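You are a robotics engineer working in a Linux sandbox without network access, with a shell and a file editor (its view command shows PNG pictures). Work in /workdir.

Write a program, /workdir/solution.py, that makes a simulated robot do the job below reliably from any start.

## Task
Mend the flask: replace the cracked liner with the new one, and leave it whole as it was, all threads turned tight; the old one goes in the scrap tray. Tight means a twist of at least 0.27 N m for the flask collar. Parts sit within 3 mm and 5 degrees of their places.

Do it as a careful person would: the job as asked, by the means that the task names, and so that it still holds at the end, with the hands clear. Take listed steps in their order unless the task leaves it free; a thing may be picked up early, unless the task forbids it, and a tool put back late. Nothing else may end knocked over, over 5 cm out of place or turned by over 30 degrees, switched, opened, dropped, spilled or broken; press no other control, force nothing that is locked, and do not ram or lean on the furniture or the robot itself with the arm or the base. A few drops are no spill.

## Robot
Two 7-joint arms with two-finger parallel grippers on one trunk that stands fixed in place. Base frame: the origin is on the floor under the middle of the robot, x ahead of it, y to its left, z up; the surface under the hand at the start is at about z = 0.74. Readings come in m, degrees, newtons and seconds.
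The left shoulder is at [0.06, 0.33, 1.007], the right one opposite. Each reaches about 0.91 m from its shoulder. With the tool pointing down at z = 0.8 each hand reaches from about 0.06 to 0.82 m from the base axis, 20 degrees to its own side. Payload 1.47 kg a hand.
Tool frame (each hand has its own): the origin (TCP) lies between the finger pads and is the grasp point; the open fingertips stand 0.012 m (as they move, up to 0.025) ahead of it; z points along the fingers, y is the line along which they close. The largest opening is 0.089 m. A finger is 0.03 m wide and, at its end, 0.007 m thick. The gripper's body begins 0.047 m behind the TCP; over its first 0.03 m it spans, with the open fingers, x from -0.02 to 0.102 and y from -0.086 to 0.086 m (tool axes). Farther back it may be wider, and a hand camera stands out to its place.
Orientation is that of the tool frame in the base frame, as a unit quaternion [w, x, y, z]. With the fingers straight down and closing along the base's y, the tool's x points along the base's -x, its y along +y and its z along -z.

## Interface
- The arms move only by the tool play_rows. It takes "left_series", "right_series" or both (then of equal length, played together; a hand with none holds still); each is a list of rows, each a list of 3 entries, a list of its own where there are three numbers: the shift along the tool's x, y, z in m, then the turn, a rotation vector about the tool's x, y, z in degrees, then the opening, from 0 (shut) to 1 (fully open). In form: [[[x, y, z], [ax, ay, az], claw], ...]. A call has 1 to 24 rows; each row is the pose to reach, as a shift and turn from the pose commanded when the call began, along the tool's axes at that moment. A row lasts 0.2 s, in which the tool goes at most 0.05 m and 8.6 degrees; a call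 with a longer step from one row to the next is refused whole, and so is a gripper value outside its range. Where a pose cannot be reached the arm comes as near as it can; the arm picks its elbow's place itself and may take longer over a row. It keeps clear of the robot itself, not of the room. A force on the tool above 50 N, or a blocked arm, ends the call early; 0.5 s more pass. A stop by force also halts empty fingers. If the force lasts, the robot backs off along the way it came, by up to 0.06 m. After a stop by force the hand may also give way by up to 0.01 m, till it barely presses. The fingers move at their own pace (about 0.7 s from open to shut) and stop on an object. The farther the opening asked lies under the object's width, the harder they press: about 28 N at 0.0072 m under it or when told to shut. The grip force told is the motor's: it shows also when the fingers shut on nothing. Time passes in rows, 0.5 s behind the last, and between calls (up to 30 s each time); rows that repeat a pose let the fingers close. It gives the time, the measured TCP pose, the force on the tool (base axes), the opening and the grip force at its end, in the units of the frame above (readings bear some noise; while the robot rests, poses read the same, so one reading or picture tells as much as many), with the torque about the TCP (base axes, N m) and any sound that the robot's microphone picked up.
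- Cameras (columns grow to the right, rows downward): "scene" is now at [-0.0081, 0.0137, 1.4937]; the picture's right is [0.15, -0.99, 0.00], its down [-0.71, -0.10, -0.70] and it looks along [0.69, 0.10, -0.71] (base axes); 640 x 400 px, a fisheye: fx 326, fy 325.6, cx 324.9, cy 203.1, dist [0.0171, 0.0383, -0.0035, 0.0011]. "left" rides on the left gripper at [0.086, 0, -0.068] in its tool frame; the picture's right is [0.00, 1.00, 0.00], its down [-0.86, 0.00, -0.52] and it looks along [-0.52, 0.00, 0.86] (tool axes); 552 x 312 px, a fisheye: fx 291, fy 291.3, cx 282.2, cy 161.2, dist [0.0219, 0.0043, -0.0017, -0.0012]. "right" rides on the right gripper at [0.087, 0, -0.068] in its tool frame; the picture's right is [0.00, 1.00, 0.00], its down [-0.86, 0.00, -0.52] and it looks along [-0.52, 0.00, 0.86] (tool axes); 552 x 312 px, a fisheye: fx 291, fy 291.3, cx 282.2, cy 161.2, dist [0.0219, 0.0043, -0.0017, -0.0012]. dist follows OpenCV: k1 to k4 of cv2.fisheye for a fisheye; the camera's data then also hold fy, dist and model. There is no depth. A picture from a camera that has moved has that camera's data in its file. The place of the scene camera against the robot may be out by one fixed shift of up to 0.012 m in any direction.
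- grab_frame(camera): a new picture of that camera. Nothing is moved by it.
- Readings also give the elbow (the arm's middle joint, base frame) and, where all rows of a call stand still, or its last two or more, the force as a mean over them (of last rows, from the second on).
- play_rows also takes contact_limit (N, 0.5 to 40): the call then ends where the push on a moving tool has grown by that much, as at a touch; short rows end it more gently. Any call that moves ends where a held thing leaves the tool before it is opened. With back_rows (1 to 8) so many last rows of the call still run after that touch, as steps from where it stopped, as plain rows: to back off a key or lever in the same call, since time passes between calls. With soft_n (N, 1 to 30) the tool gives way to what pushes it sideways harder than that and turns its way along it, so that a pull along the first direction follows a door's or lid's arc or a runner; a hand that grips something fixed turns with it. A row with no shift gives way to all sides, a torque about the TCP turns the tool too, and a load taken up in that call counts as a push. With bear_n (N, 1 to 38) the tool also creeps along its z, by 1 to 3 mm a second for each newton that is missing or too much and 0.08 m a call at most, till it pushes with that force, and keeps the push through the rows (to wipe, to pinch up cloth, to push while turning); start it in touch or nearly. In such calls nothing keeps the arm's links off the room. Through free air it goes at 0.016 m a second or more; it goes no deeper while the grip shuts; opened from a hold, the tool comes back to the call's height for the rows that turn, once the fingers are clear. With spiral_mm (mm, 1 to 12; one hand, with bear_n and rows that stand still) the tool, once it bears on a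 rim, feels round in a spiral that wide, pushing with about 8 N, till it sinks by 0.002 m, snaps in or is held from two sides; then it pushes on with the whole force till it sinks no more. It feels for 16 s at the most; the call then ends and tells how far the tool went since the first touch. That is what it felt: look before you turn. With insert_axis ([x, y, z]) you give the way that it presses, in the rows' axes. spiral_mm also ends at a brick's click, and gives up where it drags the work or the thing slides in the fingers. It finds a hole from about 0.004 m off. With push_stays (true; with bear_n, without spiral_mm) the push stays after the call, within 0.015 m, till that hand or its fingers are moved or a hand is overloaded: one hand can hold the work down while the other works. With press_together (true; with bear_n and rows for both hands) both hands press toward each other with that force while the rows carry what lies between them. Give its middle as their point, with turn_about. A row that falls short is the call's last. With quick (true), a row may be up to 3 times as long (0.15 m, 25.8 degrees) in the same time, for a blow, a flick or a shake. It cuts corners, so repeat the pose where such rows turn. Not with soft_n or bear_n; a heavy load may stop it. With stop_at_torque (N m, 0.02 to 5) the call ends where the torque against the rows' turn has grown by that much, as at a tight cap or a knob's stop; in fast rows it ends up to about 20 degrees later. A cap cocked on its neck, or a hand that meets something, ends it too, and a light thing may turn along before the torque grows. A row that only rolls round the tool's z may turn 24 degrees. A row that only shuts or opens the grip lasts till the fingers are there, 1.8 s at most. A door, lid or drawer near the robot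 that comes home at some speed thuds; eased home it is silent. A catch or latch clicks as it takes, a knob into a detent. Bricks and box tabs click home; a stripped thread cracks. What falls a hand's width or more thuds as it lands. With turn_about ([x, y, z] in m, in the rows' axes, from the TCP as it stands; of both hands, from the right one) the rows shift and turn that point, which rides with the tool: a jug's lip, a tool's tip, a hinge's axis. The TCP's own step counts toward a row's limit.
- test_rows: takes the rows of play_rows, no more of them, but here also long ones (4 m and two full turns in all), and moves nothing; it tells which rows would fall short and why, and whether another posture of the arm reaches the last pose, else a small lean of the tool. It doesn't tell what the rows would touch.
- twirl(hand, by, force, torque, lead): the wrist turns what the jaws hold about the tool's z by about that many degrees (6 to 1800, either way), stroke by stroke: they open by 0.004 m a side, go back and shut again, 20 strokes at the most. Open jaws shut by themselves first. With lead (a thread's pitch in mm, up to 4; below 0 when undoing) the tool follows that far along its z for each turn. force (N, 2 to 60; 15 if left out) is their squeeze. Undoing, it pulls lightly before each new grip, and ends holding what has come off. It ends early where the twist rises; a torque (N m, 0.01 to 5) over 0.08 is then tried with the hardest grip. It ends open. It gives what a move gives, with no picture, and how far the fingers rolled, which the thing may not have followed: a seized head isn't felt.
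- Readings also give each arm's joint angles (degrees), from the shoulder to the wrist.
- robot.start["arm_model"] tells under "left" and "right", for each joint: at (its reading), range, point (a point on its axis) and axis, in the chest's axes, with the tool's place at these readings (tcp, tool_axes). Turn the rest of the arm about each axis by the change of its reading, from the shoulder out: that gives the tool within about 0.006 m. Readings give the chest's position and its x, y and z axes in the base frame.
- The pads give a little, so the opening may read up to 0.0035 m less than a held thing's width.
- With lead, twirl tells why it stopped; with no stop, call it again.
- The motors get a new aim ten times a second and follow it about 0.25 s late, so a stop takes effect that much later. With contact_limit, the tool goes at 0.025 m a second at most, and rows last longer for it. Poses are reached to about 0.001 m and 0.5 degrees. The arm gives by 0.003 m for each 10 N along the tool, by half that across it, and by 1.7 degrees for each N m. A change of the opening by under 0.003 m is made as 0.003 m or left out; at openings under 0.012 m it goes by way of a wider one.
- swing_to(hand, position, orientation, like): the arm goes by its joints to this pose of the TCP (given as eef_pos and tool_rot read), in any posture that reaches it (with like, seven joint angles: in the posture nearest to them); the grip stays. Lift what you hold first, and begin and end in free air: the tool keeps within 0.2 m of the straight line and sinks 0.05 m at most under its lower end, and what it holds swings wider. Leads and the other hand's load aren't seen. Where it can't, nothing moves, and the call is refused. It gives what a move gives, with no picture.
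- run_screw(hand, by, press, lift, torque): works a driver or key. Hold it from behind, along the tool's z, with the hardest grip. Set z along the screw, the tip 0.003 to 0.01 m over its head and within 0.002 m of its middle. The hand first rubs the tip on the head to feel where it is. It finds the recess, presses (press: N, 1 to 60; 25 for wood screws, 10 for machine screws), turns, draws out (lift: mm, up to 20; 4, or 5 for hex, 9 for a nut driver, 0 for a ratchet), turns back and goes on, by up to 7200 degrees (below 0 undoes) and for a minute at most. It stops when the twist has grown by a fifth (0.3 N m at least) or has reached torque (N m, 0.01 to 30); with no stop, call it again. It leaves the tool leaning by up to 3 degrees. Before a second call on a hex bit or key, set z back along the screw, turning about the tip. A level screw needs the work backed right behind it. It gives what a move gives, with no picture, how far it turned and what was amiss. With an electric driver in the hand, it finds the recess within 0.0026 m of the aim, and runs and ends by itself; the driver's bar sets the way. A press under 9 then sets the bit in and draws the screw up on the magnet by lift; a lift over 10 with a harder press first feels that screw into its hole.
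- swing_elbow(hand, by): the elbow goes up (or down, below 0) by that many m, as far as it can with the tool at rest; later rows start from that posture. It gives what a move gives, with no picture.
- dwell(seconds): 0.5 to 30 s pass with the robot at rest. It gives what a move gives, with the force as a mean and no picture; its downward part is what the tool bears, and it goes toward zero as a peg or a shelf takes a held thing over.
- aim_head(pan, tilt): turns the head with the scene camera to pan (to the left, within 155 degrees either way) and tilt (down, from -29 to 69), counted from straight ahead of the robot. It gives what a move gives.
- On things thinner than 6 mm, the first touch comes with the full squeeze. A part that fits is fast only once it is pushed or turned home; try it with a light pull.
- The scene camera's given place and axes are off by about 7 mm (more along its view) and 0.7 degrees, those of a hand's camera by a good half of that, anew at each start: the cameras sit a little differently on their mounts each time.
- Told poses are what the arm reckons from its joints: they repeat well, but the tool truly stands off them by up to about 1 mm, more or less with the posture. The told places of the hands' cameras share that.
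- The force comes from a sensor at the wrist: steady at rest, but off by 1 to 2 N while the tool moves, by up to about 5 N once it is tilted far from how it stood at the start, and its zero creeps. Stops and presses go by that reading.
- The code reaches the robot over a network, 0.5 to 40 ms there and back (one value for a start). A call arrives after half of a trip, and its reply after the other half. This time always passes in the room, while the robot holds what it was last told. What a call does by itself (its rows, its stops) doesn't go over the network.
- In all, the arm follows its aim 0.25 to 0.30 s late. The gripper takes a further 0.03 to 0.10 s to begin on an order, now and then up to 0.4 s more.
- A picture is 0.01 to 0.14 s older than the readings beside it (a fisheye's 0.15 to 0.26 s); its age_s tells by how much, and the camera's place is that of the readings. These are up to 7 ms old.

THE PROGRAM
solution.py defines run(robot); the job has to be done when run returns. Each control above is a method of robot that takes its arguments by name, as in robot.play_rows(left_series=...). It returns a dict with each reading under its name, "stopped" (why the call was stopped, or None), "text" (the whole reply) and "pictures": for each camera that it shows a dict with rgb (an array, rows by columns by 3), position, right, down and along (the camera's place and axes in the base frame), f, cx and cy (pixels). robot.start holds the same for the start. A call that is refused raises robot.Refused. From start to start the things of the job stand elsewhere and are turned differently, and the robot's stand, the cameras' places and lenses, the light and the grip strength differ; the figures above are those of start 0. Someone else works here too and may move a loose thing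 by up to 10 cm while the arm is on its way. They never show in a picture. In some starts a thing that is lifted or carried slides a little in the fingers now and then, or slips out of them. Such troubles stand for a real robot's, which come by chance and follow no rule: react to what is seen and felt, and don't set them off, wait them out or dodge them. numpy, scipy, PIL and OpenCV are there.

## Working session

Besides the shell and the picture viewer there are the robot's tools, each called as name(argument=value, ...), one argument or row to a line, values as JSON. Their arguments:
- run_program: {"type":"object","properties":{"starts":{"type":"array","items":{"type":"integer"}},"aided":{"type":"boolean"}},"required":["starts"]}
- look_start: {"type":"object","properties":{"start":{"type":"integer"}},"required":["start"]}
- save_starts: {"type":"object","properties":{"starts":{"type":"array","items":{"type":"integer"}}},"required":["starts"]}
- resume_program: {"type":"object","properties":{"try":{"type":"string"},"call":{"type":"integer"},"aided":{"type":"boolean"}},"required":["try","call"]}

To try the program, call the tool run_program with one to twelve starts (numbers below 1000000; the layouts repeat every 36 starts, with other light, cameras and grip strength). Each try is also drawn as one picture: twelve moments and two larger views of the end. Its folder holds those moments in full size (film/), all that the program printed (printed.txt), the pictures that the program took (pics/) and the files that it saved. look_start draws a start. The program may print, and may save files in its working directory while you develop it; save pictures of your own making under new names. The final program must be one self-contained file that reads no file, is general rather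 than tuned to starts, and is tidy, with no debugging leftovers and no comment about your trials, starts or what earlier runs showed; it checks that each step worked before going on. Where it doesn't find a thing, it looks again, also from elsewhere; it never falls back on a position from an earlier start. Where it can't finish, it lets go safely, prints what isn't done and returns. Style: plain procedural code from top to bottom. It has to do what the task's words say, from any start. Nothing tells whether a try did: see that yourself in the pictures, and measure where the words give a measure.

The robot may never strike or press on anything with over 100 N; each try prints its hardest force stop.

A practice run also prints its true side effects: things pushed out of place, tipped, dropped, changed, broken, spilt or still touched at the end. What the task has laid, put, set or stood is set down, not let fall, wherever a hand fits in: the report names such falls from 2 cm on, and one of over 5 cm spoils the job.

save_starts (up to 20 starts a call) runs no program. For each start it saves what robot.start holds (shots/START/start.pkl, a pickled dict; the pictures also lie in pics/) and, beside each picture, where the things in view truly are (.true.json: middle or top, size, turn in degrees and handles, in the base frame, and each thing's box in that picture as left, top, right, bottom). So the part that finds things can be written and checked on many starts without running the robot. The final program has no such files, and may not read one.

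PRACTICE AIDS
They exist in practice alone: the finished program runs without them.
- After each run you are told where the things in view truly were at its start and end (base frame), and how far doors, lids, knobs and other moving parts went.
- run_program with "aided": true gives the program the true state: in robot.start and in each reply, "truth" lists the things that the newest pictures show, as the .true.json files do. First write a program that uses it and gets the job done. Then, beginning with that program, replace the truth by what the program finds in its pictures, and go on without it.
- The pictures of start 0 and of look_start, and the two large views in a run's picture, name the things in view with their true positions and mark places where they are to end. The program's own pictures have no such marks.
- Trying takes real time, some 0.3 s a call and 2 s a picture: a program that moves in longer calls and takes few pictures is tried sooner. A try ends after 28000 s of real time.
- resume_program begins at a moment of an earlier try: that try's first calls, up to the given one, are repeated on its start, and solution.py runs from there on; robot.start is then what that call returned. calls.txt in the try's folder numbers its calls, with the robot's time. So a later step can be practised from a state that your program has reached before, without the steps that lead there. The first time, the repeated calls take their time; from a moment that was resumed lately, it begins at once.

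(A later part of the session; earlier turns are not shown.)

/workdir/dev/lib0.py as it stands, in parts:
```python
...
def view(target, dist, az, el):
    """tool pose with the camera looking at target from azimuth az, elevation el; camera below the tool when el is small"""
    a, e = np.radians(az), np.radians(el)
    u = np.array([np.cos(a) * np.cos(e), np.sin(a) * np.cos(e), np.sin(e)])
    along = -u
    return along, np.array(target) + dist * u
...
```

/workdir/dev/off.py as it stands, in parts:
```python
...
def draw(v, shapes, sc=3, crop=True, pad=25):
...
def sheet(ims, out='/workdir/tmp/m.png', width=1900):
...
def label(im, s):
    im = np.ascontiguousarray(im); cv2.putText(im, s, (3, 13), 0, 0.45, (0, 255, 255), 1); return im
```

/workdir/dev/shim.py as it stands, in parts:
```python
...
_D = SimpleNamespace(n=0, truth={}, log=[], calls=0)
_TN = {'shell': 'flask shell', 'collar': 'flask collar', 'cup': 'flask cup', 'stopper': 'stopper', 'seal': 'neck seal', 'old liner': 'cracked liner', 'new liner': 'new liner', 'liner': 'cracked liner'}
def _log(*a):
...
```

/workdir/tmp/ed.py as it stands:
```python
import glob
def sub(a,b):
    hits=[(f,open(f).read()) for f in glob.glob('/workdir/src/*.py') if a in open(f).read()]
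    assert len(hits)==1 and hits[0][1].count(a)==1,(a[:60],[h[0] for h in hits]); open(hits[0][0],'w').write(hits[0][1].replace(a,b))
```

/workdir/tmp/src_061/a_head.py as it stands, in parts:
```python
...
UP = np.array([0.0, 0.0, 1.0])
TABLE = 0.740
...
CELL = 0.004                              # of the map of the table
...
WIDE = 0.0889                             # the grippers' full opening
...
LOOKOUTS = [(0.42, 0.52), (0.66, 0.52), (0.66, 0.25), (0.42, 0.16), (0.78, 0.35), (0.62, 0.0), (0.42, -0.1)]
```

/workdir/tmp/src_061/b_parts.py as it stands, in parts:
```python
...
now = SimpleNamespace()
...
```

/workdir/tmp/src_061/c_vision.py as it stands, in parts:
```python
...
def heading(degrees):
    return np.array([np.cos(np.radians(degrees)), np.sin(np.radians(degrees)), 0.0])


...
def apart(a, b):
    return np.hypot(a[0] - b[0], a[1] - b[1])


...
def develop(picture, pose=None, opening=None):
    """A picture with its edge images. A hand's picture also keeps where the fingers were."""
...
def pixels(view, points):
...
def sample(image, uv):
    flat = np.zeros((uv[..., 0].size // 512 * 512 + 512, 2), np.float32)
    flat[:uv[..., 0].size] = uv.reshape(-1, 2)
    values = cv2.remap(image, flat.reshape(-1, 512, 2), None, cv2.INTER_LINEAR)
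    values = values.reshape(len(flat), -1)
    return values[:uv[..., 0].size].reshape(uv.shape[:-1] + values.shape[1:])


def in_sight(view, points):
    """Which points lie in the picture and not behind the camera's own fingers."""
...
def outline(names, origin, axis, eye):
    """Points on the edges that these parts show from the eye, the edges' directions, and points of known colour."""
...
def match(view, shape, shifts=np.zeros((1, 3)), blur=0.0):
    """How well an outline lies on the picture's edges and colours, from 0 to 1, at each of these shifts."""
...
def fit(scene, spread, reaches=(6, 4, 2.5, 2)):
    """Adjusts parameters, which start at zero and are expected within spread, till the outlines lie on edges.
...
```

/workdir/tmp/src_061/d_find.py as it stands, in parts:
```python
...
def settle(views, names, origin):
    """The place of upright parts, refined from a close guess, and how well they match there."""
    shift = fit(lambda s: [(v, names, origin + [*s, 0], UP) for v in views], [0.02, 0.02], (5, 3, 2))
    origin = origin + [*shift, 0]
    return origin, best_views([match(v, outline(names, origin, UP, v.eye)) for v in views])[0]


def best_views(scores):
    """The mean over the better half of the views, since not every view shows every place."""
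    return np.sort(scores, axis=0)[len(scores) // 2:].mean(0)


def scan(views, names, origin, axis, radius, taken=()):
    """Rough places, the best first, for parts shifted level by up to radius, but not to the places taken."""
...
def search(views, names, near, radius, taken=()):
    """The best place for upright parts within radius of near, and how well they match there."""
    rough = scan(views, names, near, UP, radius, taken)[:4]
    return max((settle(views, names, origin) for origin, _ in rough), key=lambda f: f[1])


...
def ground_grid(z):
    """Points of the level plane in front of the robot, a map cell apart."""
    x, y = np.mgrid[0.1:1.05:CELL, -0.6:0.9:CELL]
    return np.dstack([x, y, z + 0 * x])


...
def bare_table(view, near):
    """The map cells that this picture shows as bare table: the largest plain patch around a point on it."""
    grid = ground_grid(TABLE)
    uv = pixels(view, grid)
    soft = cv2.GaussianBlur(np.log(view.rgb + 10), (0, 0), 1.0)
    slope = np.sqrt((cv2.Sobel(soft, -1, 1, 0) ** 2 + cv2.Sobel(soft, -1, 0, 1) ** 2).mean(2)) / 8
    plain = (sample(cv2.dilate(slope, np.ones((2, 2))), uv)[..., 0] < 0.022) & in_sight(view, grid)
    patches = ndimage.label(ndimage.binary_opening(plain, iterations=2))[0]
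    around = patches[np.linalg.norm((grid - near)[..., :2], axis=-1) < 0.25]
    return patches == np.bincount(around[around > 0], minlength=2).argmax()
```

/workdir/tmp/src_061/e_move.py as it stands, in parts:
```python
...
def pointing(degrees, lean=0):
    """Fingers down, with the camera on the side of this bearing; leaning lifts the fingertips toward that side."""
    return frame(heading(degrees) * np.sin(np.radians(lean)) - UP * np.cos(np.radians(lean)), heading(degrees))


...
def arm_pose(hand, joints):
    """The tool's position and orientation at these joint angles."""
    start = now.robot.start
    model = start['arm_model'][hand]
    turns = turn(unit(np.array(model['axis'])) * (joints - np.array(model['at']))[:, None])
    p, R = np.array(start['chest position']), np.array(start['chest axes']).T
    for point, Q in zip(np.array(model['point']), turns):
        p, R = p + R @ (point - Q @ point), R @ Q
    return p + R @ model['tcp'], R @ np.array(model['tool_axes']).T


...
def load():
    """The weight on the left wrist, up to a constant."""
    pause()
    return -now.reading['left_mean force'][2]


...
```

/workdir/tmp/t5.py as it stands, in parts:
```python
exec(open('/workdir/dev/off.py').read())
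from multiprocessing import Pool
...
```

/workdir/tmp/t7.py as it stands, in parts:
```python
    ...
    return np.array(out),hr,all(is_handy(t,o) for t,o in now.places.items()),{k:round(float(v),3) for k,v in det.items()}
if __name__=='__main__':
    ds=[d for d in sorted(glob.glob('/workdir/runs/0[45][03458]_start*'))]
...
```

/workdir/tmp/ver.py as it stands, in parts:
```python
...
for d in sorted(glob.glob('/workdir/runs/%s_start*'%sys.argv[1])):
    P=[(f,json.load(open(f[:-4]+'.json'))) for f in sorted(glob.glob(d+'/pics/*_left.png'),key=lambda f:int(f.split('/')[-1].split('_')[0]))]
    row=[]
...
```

View /workdir/tmp/m2.png

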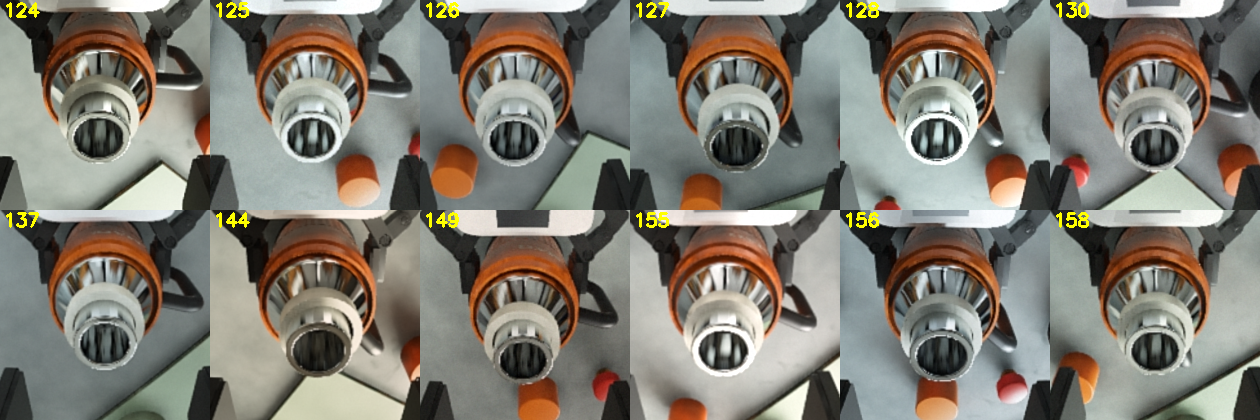

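View /workdir/tmp/m.png

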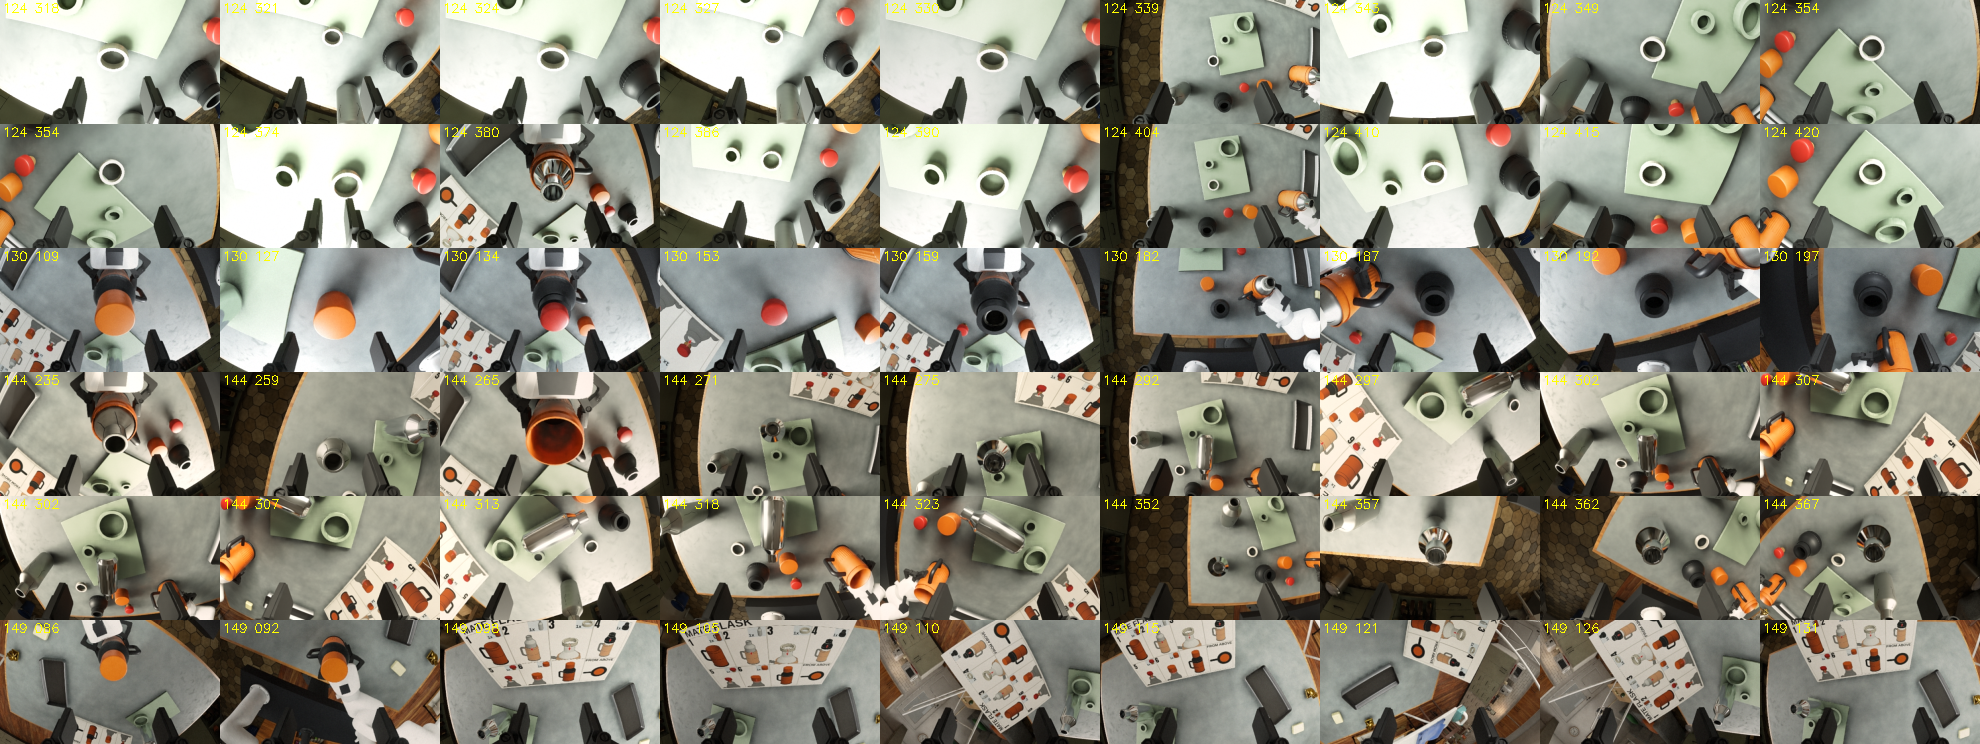

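```bash
cd /workdir && cat > tmp/surv.py <<'E'
exec(open('/workdir/dev/off.py').read())
exec(open('/workdir/src/e_move.py').read())
import json,os,re
def survey_views(d):
    fs=[f for f in sorted(glob.glob(d+'/pics/*_left.png'),key=lambda f:int(f.split('/')[-1].split('_')[0])) if '/000_' not in f][:4]
    out=[]
    for f,(x,y) in zip(fs,LOOKOUTS):
        j=json.load(open(f[:-4]+'.json')); j['rgb']=cv2.imread(f)[:,:,::-1].copy()
        if abs(j['position'][0]-x)>0.03 or abs(j['position'][1]-y)>0.03: return None
        v=develop(j,(np.array([x-0.04,y,1.13]),pointing(0,31)),WIDE); v.raw=j['rgb']; out.append(v)
    return out if len(out)==4 else None
def bare_of(views): return bare_table(views[0], np.array([0.42, 0.52, TABLE])) | bare_table(views[3], np.array([0.4, 0.16, TABLE]))
def top_view(views):
    g=ground_grid(TABLE); a=[sample(v.rgb,pixels(v,g))*in_sight(v,g)[...,None] for v in (views[0],views[3])]
    return np.where((g[...,1:2]>0.36)&(a[0].sum(-1,keepdims=True)>0)|(a[1].sum(-1,keepdims=True)==0),a[0],a[1])
def show(views,bare,name):
    im=top_view(views).astype(np.uint8)[:,:,::-1].copy()
    im[bare&~ndimage.binary_erosion(bare)]=(255,0,255)
    sp=ndimage.distance_transform_edt(bare)*CELL>0.05; im[sp]=im[sp]*0.6+np.array([100,40,0])
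    im=im[15:185,110:][::-1,::-1].copy(); cv2.putText(im,name,(2,12),0,0.45,(0,255,255),1); return im
E
cat > tmp/t9.py <<'E'
exec(open('/workdir/tmp/surv.py').read())
ims=[]
for d in sorted(glob.glob('/workdir/runs/0[56][1489]_start*')):
    v=survey_views(d)
    if v and d[14:17] in ('054','058','059','061'): ims.append(show(v,bare_of(v),d.split('start')[1]))
print(len(ims))
while len(ims)%7: ims.append(ims[0]*0)
cv2.imwrite('/workdir/tmp/m.png',np.vstack([np.hstack(ims[i:i+7]) for i in range(0,len(ims),7)]))
E
python3 tmp/t9.py
```

```text
48
```

View /workdir/tmp/m.png

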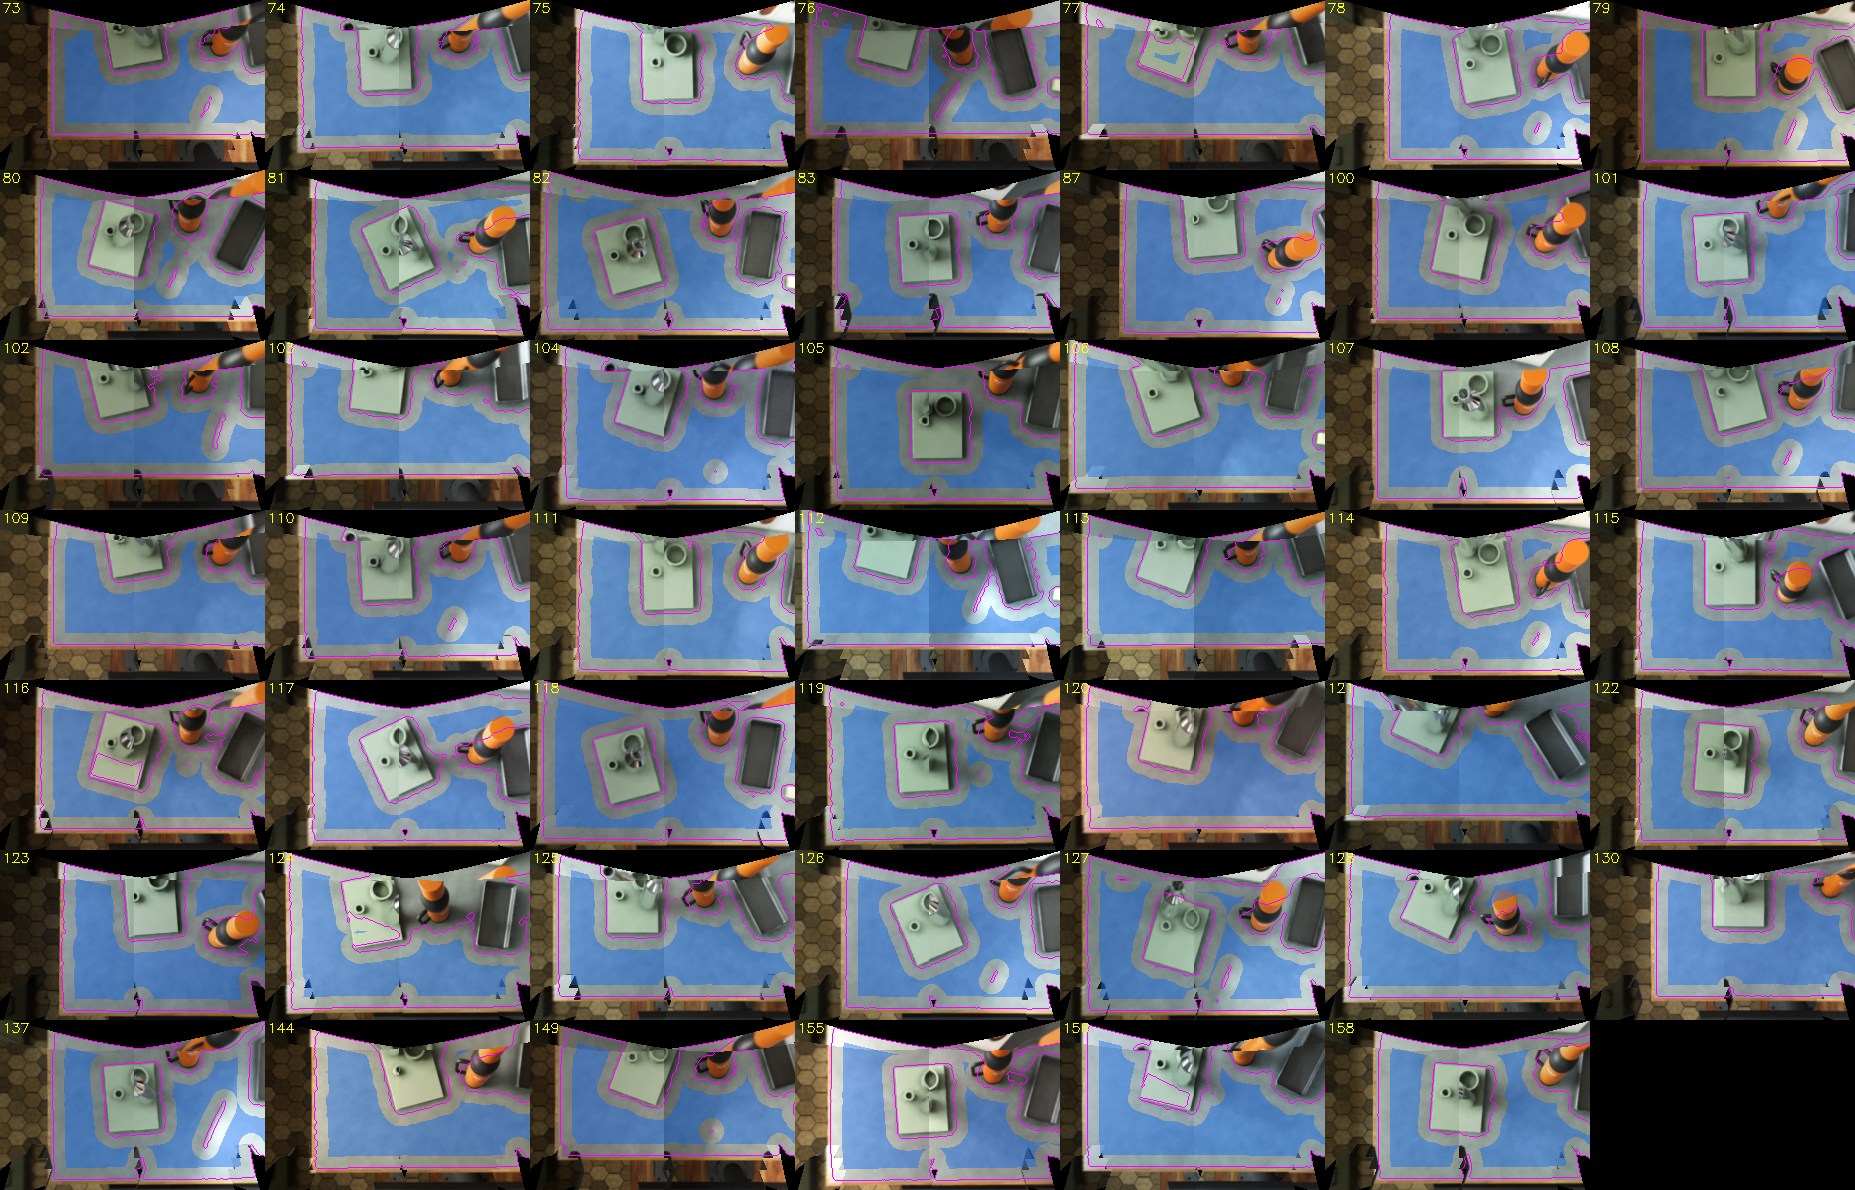

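```bash
cd /workdir && python3 - <<'E'
exec(open('tmp/ed.py').read())
sub('''    patches = ndimage.label(ndimage.binary_opening(plain, iterations=2))[0]
    around = patches[np.linalg.norm((grid - near)[..., :2], axis=-1) < 0.25]
    return patches == np.bincount(around[around > 0], minlength=2).argmax()
''','''    around = plain & (np.linalg.norm((grid - near)[..., :2], axis=-1) < 0.25)
    tint = sample(cv2.GaussianBlur(soft, (0, 0), 2.0), uv) @ [-0.5, 1, -0.5]
    plain &= np.abs(tint - np.median(tint[around])) < 0.035
    patches = ndimage.label(ndimage.binary_opening(plain, iterations=2))[0]
    return patches == np.bincount(patches[around & (patches > 0)], minlength=2).argmax()
''')
sub('''shows as bare table: the largest plain patch around a point on it."""''','''shows as bare table: the largest plain patch of one tint around a point."""''')
E
python3 tmp/t9.py
cat > tmp/t10.py <<'E'
exec(open('/workdir/tmp/surv.py').read())
v=survey_views('/workdir/runs/061_start149')
near=np.array([0.64,0.38,TABLE+0.001])
r=scan(v,['liner'],near,UP,0.28,[np.array([0.656,0.149,0.74])])
for o,s in r[:8]:
    o2,s2=settle(v,['liner'],o); print(o,'%.2f'%s,o2,'%.2f'%s2,[round(float(match(w,outline(['liner'],o2,UP,w.eye))[0]),2) for w in v])
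o=np.array([0.757,0.448,0.741]); o2,s2=settle(v,['liner'],o); print('true',o2,s2,[round(float(match(w,outline(['liner'],o2,UP,w.eye))[0]),2) for w in v])
sheet([draw(w,[outline(['liner'],o2,UP,w.eye),outline(['liner'],r[0][0],UP,w.eye)],sc=1,crop=False) for w in v],out='/workdir/tmp/m2.png',width=1110)
E
python3 tmp/t10.py
```

```text
48
[0.881  0.2258 0.741 ] 0.29 [0.8804 0.2249 0.741 ] 0.37 [0.0, 0.25, 0.48, 0.0]
[0.8906 0.29   0.741 ] 0.27 [0.8897 0.2902 0.741 ] 0.31 [0.0, 0.26, 0.36, 0.0]
[0.8906 0.2579 0.741 ] 0.26 [0.8897 0.2593 0.741 ] 0.30 [0.0, 0.23, 0.36, 0.0]
[0.7492 0.4443 0.741 ] 0.25 [0.7506 0.4443 0.741 ] 0.32 [0.0, 0.46, 0.19, -0.02]
[0.7492 0.441  0.741 ] 0.25 [0.7505 0.444  0.741 ] 0.32 [0.0, 0.45, 0.19, -0.02]
[0.8681 0.1937 0.741 ] 0.24 [0.8697 0.1928 0.741 ] 0.29 [0.0, 0.2, 0.38, 0.0]
[0.6496 0.2161 0.741 ] 0.24 [0.6509 0.2184 0.741 ] 0.28 [0.08, 0.4, -0.05, 0.17]
[0.6946 0.38   0.741 ] 0.24 [0.6935 0.3798 0.741 ] 0.29 [0.28, 0.05, 0.08, 0.29]
true [0.7506 0.4443 0.741 ] 0.3200676020692926 [0.0, 0.46, 0.18, -0.02]
```

View /workdir/tmp/m.png

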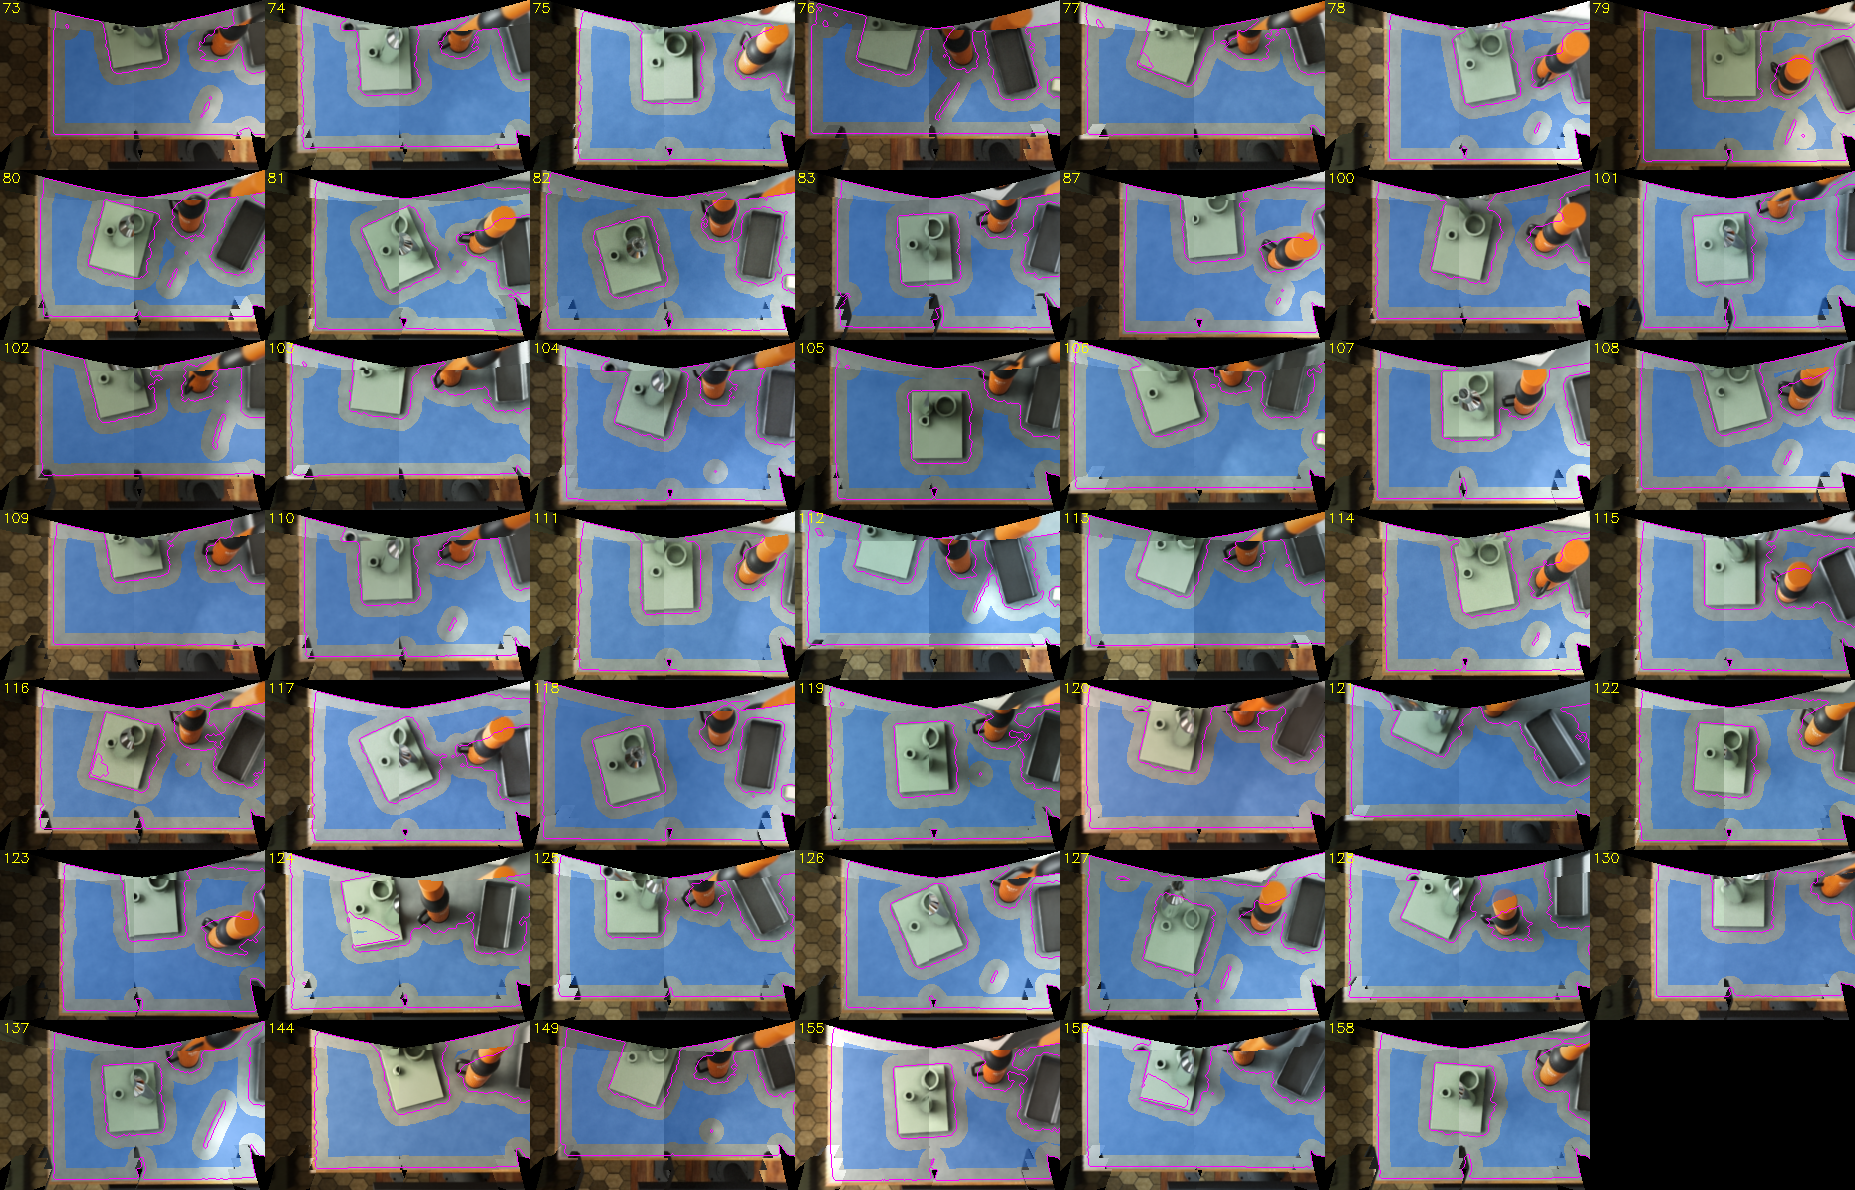

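```bash
cd /workdir && python3 - <<'E'
exec(open('tmp/ed.py').read())
sub('''    around = plain & (np.linalg.norm((grid - near)[..., :2], axis=-1) < 0.25)
    tint = sample(cv2.GaussianBlur(soft, (0, 0), 2.0), uv) @ [-0.5, 1, -0.5]
    plain &= np.abs(tint - np.median(tint[around])) < 0.035
    patches = ndimage.label(ndimage.binary_opening(plain, iterations=2))[0]
    return patches == np.bincount(patches[around & (patches > 0)], minlength=2).argmax()
''','''    patches = ndimage.label(ndimage.binary_opening(plain, iterations=2))[0]
    around = patches[np.linalg.norm((grid - near)[..., :2], axis=-1) < 0.25]
    return patches == np.bincount(around[around > 0], minlength=2).argmax()


def parts_board(view):
    """The map cells that this picture shows clearly greener than the table. The board's edge alone may be faint."""
    grid = ground_grid(TABLE)
    seen = in_sight(view, grid)
    tint = sample(cv2.GaussianBlur(np.log(view.rgb + 10), (0, 0), 2.0), pixels(view, grid)) @ [-0.5, 1, -0.5]
    usual = np.median(tint[seen & (np.linalg.norm((grid - view.eye)[..., :2], axis=-1) < 0.35)])
    return ndimage.binary_opening(seen & (tint > usual + 0.04), iterations=3)
''')
sub('''shows as bare table: the largest plain patch of one tint around a point."""''','''shows as bare table: the largest plain patch around a point on it."""''')
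sub('''np.array([0.4, 0.16, TABLE]))
''','''np.array([0.4, 0.16, TABLE]))
    now.bare &= ~np.any([parts_board(view) for view in views], axis=0)
''')
E
sed -i 's/^def bare_of(views): return \(.*\)$/def bare_of(views): return (\1) \& ~np.any([parts_board(v) for v in views],axis=0)/' tmp/surv.py; python3 tmp/t9.py
cat > tmp/t11.py <<'E'
exec(open('/workdir/tmp/surv.py').read())
from multiprocessing import Pool
T={}
for f in glob.glob('/workdir/runs/0[45]*_start*/v003.pkl'):
    x=pickle.load(open(f,'rb')); t={a['name']:a['centre'] for a in x.get('truth') or [] if 'centre' in a}
    if 'new liner' in t and 'flask cup' in t: T[int(f.split('start')[1].split('/')[0])%36]=(np.array(t['new liner']),np.array(t['flask cup']))
def one(d):
    s=int(d.split('start')[1]); v=survey_views(d)
    if not v or s%36 not in T or T[s%36][0][2]<0.8: return None
    true,flask=T[s%36]; c=[]
    for o,_ in scan(v,['liner'],np.array([0.64,0.38,TABLE+0.001]),UP,0.28,[flask])[:8]:
        o2,s2=settle(v,['liner'],o); own=best_views(np.array([settle([w],['liner'],o2)[1] for w in v]))
        c.append((apart(o2,true)<0.025,s2,own,o2))
    g=lambda ok,k:max([x[k] for x in c if x[0]==ok],default=0)
    return s,[x[0] for x in c].index(True) if g(True,1) else -1,g(True,1),g(False,1),g(True,2),g(False,2),max([x for x in c if not x[0]] or c,key=lambda x:x[1])[3][:2]
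if __name__=='__main__':
    R=[r for r in Pool(2).map(one,[d for d in sorted(glob.glob('/workdir/runs/0[56]*_start*')) if d[14:17] in('050','054','055','058','059','061')]) if r]
    A=np.array([r[:6] for r in R]); print(len(A),'joint margin',np.sort(A[:,2]-A[:,3])[:8],'own margin',np.sort(A[:,4]-A[:,5])[:8])
    for r in sorted(R,key=lambda r:r[2]-r[3])[:6]: print(np.round(r[:6],2),r[6])
E
time python3 tmp/t11.py
```

```text
48
69 joint margin [-0.0457  0.0008  0.0075  0.0291  0.0449  0.0567  0.0654  0.0689] own margin [0.0757 0.0908 0.1064 0.111  0.1244 0.127  0.1308 0.1316]
[149.     3.     0.32   0.37   0.46   0.37] [0.8804 0.2249]
[75.    0.    0.42  0.42  0.65  0.54] [0.6454 0.2973]
[111.     1.     0.49   0.48   0.64   0.52] [0.6451 0.2972]
[64.    0.    0.38  0.35  0.56  0.37] [0.6093 0.2867]
[81.    0.    0.37  0.33  0.58  0.32] [0.5348 0.2793]
[67.    1.    0.41  0.35  0.48  0.35] [0.8968 0.2178]
real	5m25.111s
user	9m6.944s
sys	0m52.178s
```

View /workdir/tmp/m.png

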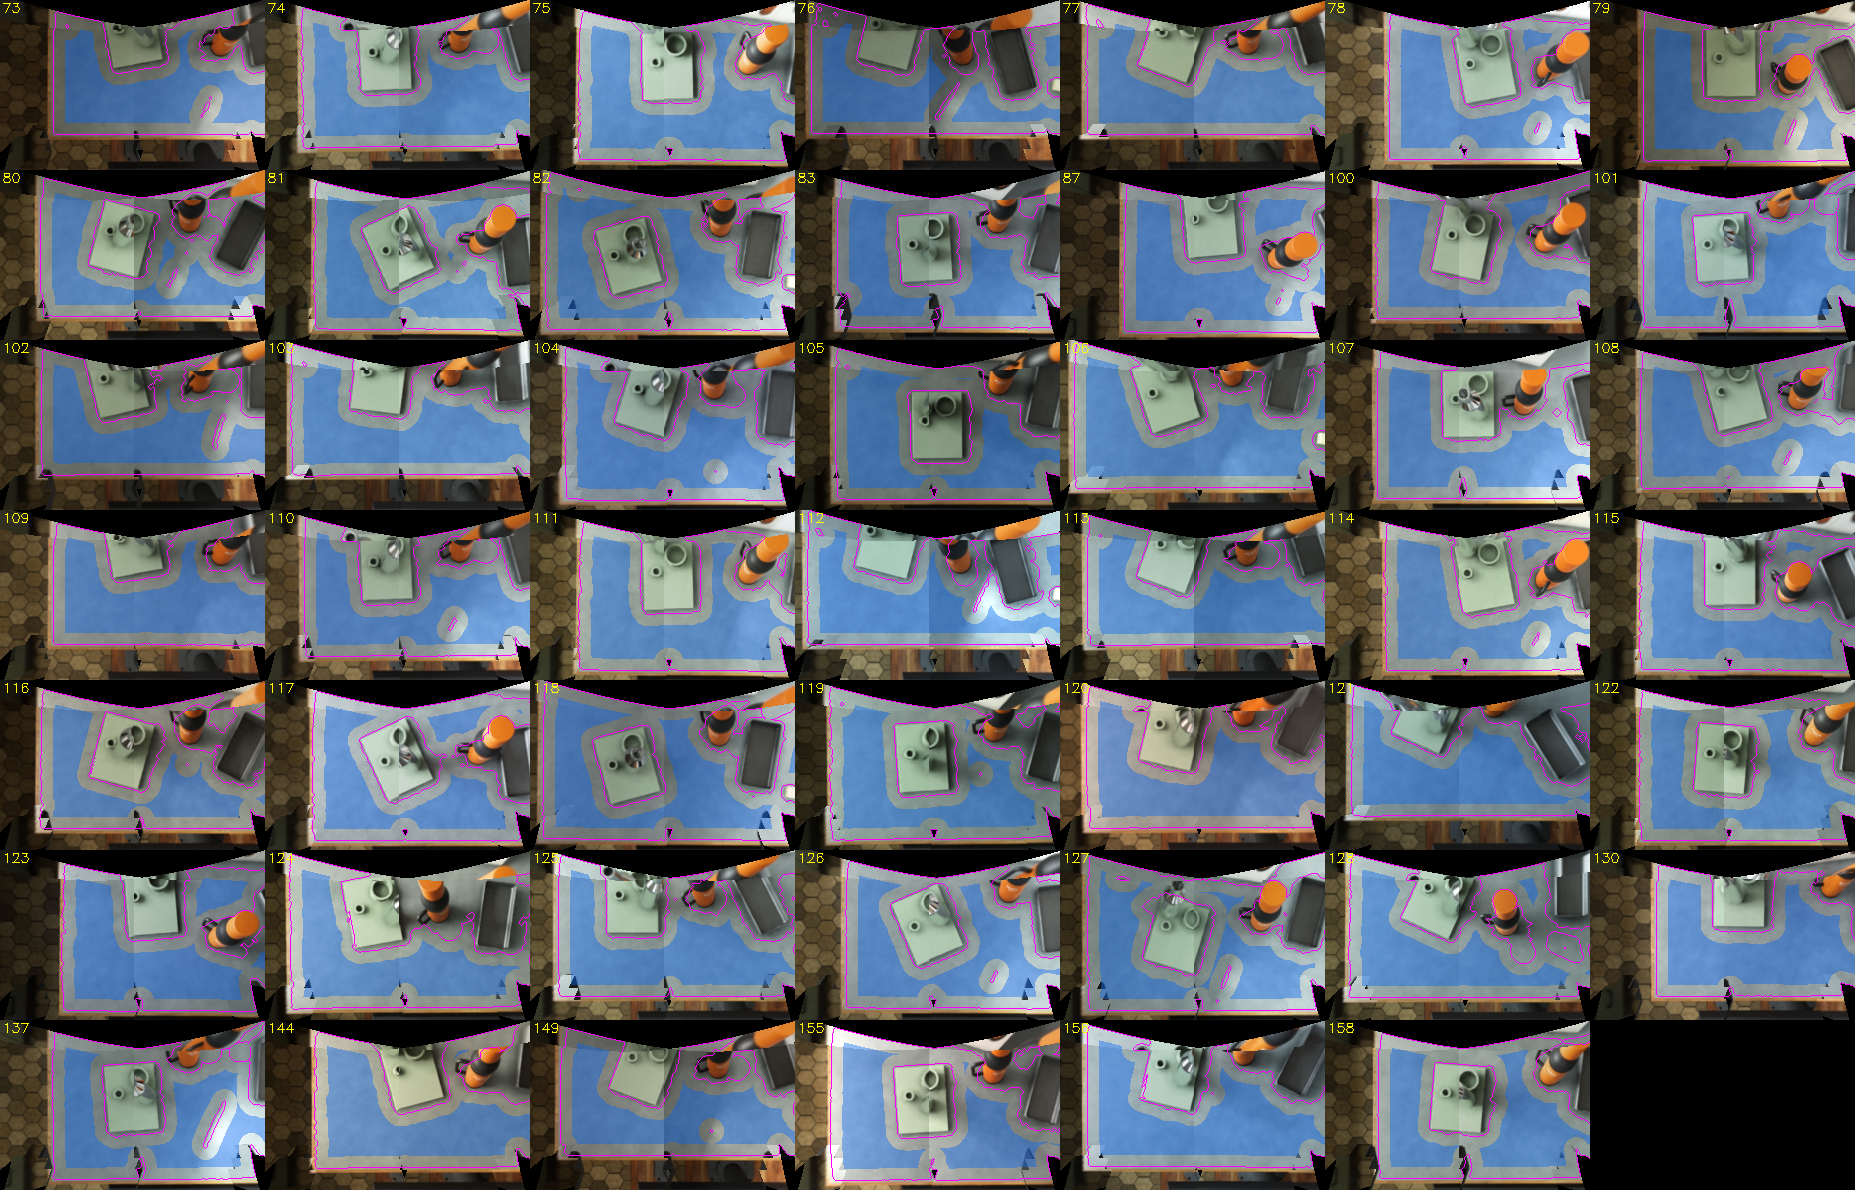

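```bash
cd /workdir && python3 - <<'E'
exec(open('tmp/ed.py').read())
sub('''    """The place of upright parts, refined from a close guess, and how well they match there."""
    shift = fit(lambda s: [(v, names, origin + [*s, 0], UP) for v in views], [0.02, 0.02], (5, 3, 2))
    origin = origin + [*shift, 0]
    return origin, best_views([match(v, outline(names, origin, UP, v.eye)) for v in views])[0]
''','''    """The place of upright parts, refined from a close guess, and how well they match there. Each view is fitted on
    its own, since views disagree as long as the camera's mounting is not known."""
    places = [origin + [*fit(lambda s: [(v, names, origin + [*s, 0], UP)], [0.02, 0.02], (5, 3, 2)), 0] for v in views]
    scores = [match(v, outline(names, place, UP, v.eye))[0] for v, place in zip(views, places)]
    return places[np.argmax(scores)], best_views(scores)
''')
sub("    rough = scan(views, names, near, UP, radius, taken)[:4]\n","    rough = scan(views, names, near, UP, radius, taken)[:3 + len(views)]\n")
E
cat > tmp/t12.py <<'E'
exec(open('/workdir/tmp/surv.py').read())
from multiprocessing import Pool
T={}
for f in glob.glob('/workdir/runs/0[45]*_start*/v003.pkl'):
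    x=pickle.load(open(f,'rb')); t={a['name']:a for a in x.get('truth') or [] if 'centre' in a}
    if 'flask board' in t and 'new liner' in t and 'flask cup' in t: T[int(f.split('start')[1].split('/')[0])%36]=t
g=ground_grid(TABLE)
def tints(view):
    seen=in_sight(view,g); tint=sample(cv2.GaussianBlur(np.log(view.rgb+10),(0,0),2.0),pixels(view,g))@[-0.5,1,-0.5]
    return (tint-np.median(tint[seen&(np.linalg.norm((g-view.eye)[...,:2],axis=-1)<0.35)]))*seen
def largest(m):
    l=ndimage.label(m)[0]; return (l==np.bincount(l[l>0],minlength=2).argmax())&m
def one(d):
    s=int(d.split('start')[1]); v=survey_views(d)
    if not v or s%36 not in T: return None
    b=T[s%36]['flask board']; a=heading(b['yaw']); o=g-np.array(b['centre'])
    out=np.maximum(abs(o@a)-b['size'][0]/2,abs(o@np.cross(UP,a))-b['size'][1]/2)
    bare=bare_table(v[0],np.array([0.42,0.52,TABLE]))|bare_table(v[3],np.array([0.4,0.16,TABLE])); t=[tints(w) for w in v]; res={}
    for th in (9,0.04,0.055,0.07):
        for vs in ((0,1,2,3),(0,1,3),(0,1)):
            for big in (0,1):
                m=[ndimage.binary_opening(t[i]>th,iterations=3) for i in vs]
                veto=np.any([largest(x) if big else x for x in m],axis=0); nb=bare&~veto
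                sp=ndimage.distance_transform_edt(nb)*CELL>0.05
                res[th,vs,big]=((bare&veto&(out>0.04)).sum(),(sp&(out<0.025)).sum(),(nb&(out<-0.01)).sum())
    L=None
    if T[s%36]['new liner']['centre'][2]>0.8:
        p,sc=search(v,['liner'],np.array([0.64,0.38,TABLE+0.001]),0.28,[np.array(T[s%36]['flask cup']['centre'])]); L=(apart(p,T[s%36]['new liner']['centre']),sc)
    return s,res,L
if __name__=='__main__':
    R=[r for r in Pool(2).map(one,[d for d in sorted(glob.glob('/workdir/runs/0[56]*_start*')) if d[14:17] in('050','054','055','058','059','061')]) if r]
    print(len(R))
    for k in R[0][1]:
        if k[0]==9 and k[1:]!=((0,1),0): continue
        A=np.array([r[1][k] for r in R]); print(k,'lost max',A[:,0].max(),'n',(A[:,0]>20).sum(),'| spots at board n',(A[:,1]>0).sum(),'| leak n',(A[:,2]>50).sum())
    L=np.array([r[2] for r in R if r[2]]); print('liner',len(L),'err',np.sort(L[:,0])[-5:],'score',np.sort(L[:,1])[:4])
E
time python3 tmp/t12.py
```

```text
70
(9, (0, 1), 0) lost max 0 n 0 | spots at board n 4 | leak n 6
(0.04, (0, 1, 2, 3), 0) lost max 1719 n 61 | spots at board n 0 | leak n 0
(0.04, (0, 1, 2, 3), 1) lost max 77 n 2 | spots at board n 0 | leak n 0
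(0.04, (0, 1, 3), 0) lost max 1267 n 54 | spots at board n 0 | leak n 0
(0.04, (0, 1, 3), 1) lost max 77 n 2 | spots at board n 0 | leak n 0
(0.04, (0, 1), 0) lost max 861 n 49 | spots at board n 0 | leak n 0
(0.04, (0, 1), 1) lost max 3 n 0 | spots at board n 0 | leak n 1
(0.055, (0, 1, 2, 3), 0) lost max 1602 n 61 | spots at board n 1 | leak n 2
(0.055, (0, 1, 2, 3), 1) lost max 57 n 2 | spots at board n 1 | leak n 2
(0.055, (0, 1, 3), 0) lost max 1183 n 53 | spots at board n 1 | leak n 2
(0.055, (0, 1, 3), 1) lost max 57 n 2 | spots at board n 1 | leak n 2
(0.055, (0, 1), 0) lost max 795 n 46 | spots at board n 1 | leak n 2
(0.055, (0, 1), 1) lost max 0 n 0 | spots at board n 1 | leak n 2
(0.07, (0, 1, 2, 3), 0) lost max 1372 n 60 | spots at board n 3 | leak n 5
(0.07, (0, 1, 2, 3), 1) lost max 399 n 3 | spots at board n 3 | leak n 5
(0.07, (0, 1, 3), 0) lost max 973 n 52 | spots at board n 3 | leak n 5
(0.07, (0, 1, 3), 1) lost max 45 n 1 | spots at board n 3 | leak n 5
(0.07, (0, 1), 0) lost max 594 n 45 | spots at board n 3 | leak n 5
(0.07, (0, 1), 1) lost max 0 n 0 | spots at board n 3 | leak n 5
liner 67 err [0.0084 0.0086 0.0093 0.0094 0.0121] score [0.4293 0.464  0.4817 0.5058]
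real	5m2.545s
user	8m28.133s
sys	1m9.855s
```

```bash
cd /workdir; md5sum solution.py tmp/final_061.py; wc -l solution.py; ls; ls src; diff -r src tmp/src_061 | head -120
```

```text
77e03aaf297a523d996517d6d1fd2caf  solution.py
77e03aaf297a523d996517d6d1fd2caf  tmp/final_061.py
1743 solution.py
build.sh
dev
pics
runs
shots
solution.py
src
start0
tmp
a_head.py
b_parts.py
c_vision.py
d_find.py
e_move.py
f_plan.py
g_right.py
h_left.py
i_recover.py
j_job.py
diff -r src/d_find.py tmp/src_061/d_find.py
6,10c6,9
<     """The place of upright parts, refined from a close guess, and how well they match there. Each view is fitted on
<     its own, since views disagree as long as the camera's mounting is not known."""
<     places = [origin + [*fit(lambda s: [(v, names, origin + [*s, 0], UP)], [0.02, 0.02], (5, 3, 2)), 0] for v in views]
<     scores = [match(v, outline(names, place, UP, v.eye))[0] for v, place in zip(views, places)]
<     return places[np.argmax(scores)], best_views(scores)
---
>     """The place of upright parts, refined from a close guess, and how well they match there."""
>     shift = fit(lambda s: [(v, names, origin + [*s, 0], UP) for v in views], [0.02, 0.02], (5, 3, 2))
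>     origin = origin + [*shift, 0]
>     return origin, best_views([match(v, outline(names, origin, UP, v.eye)) for v in views])[0]
36c35
<     rough = scan(views, names, near, UP, radius, taken)[:3 + len(views)]
---
>     rough = scan(views, names, near, UP, radius, taken)[:4]
215,223d213
< 
< 
< def parts_board(view):
<     """The map cells that this picture shows clearly greener than the table. The board's edge alone may be faint."""
<     grid = ground_grid(TABLE)
<     seen = in_sight(view, grid)
<     tint = sample(cv2.GaussianBlur(np.log(view.rgb + 10), (0, 0), 2.0), pixels(view, grid)) @ [-0.5, 1, -0.5]
<     usual = np.median(tint[seen & (np.linalg.norm((grid - view.eye)[..., :2], axis=-1) < 0.35)])
<     return ndimage.binary_opening(seen & (tint > usual + 0.04), iterations=3)
diff -r src/g_right.py tmp/src_061/g_right.py
59d58
<     now.bare &= ~np.any([parts_board(view) for view in views], axis=0)
```

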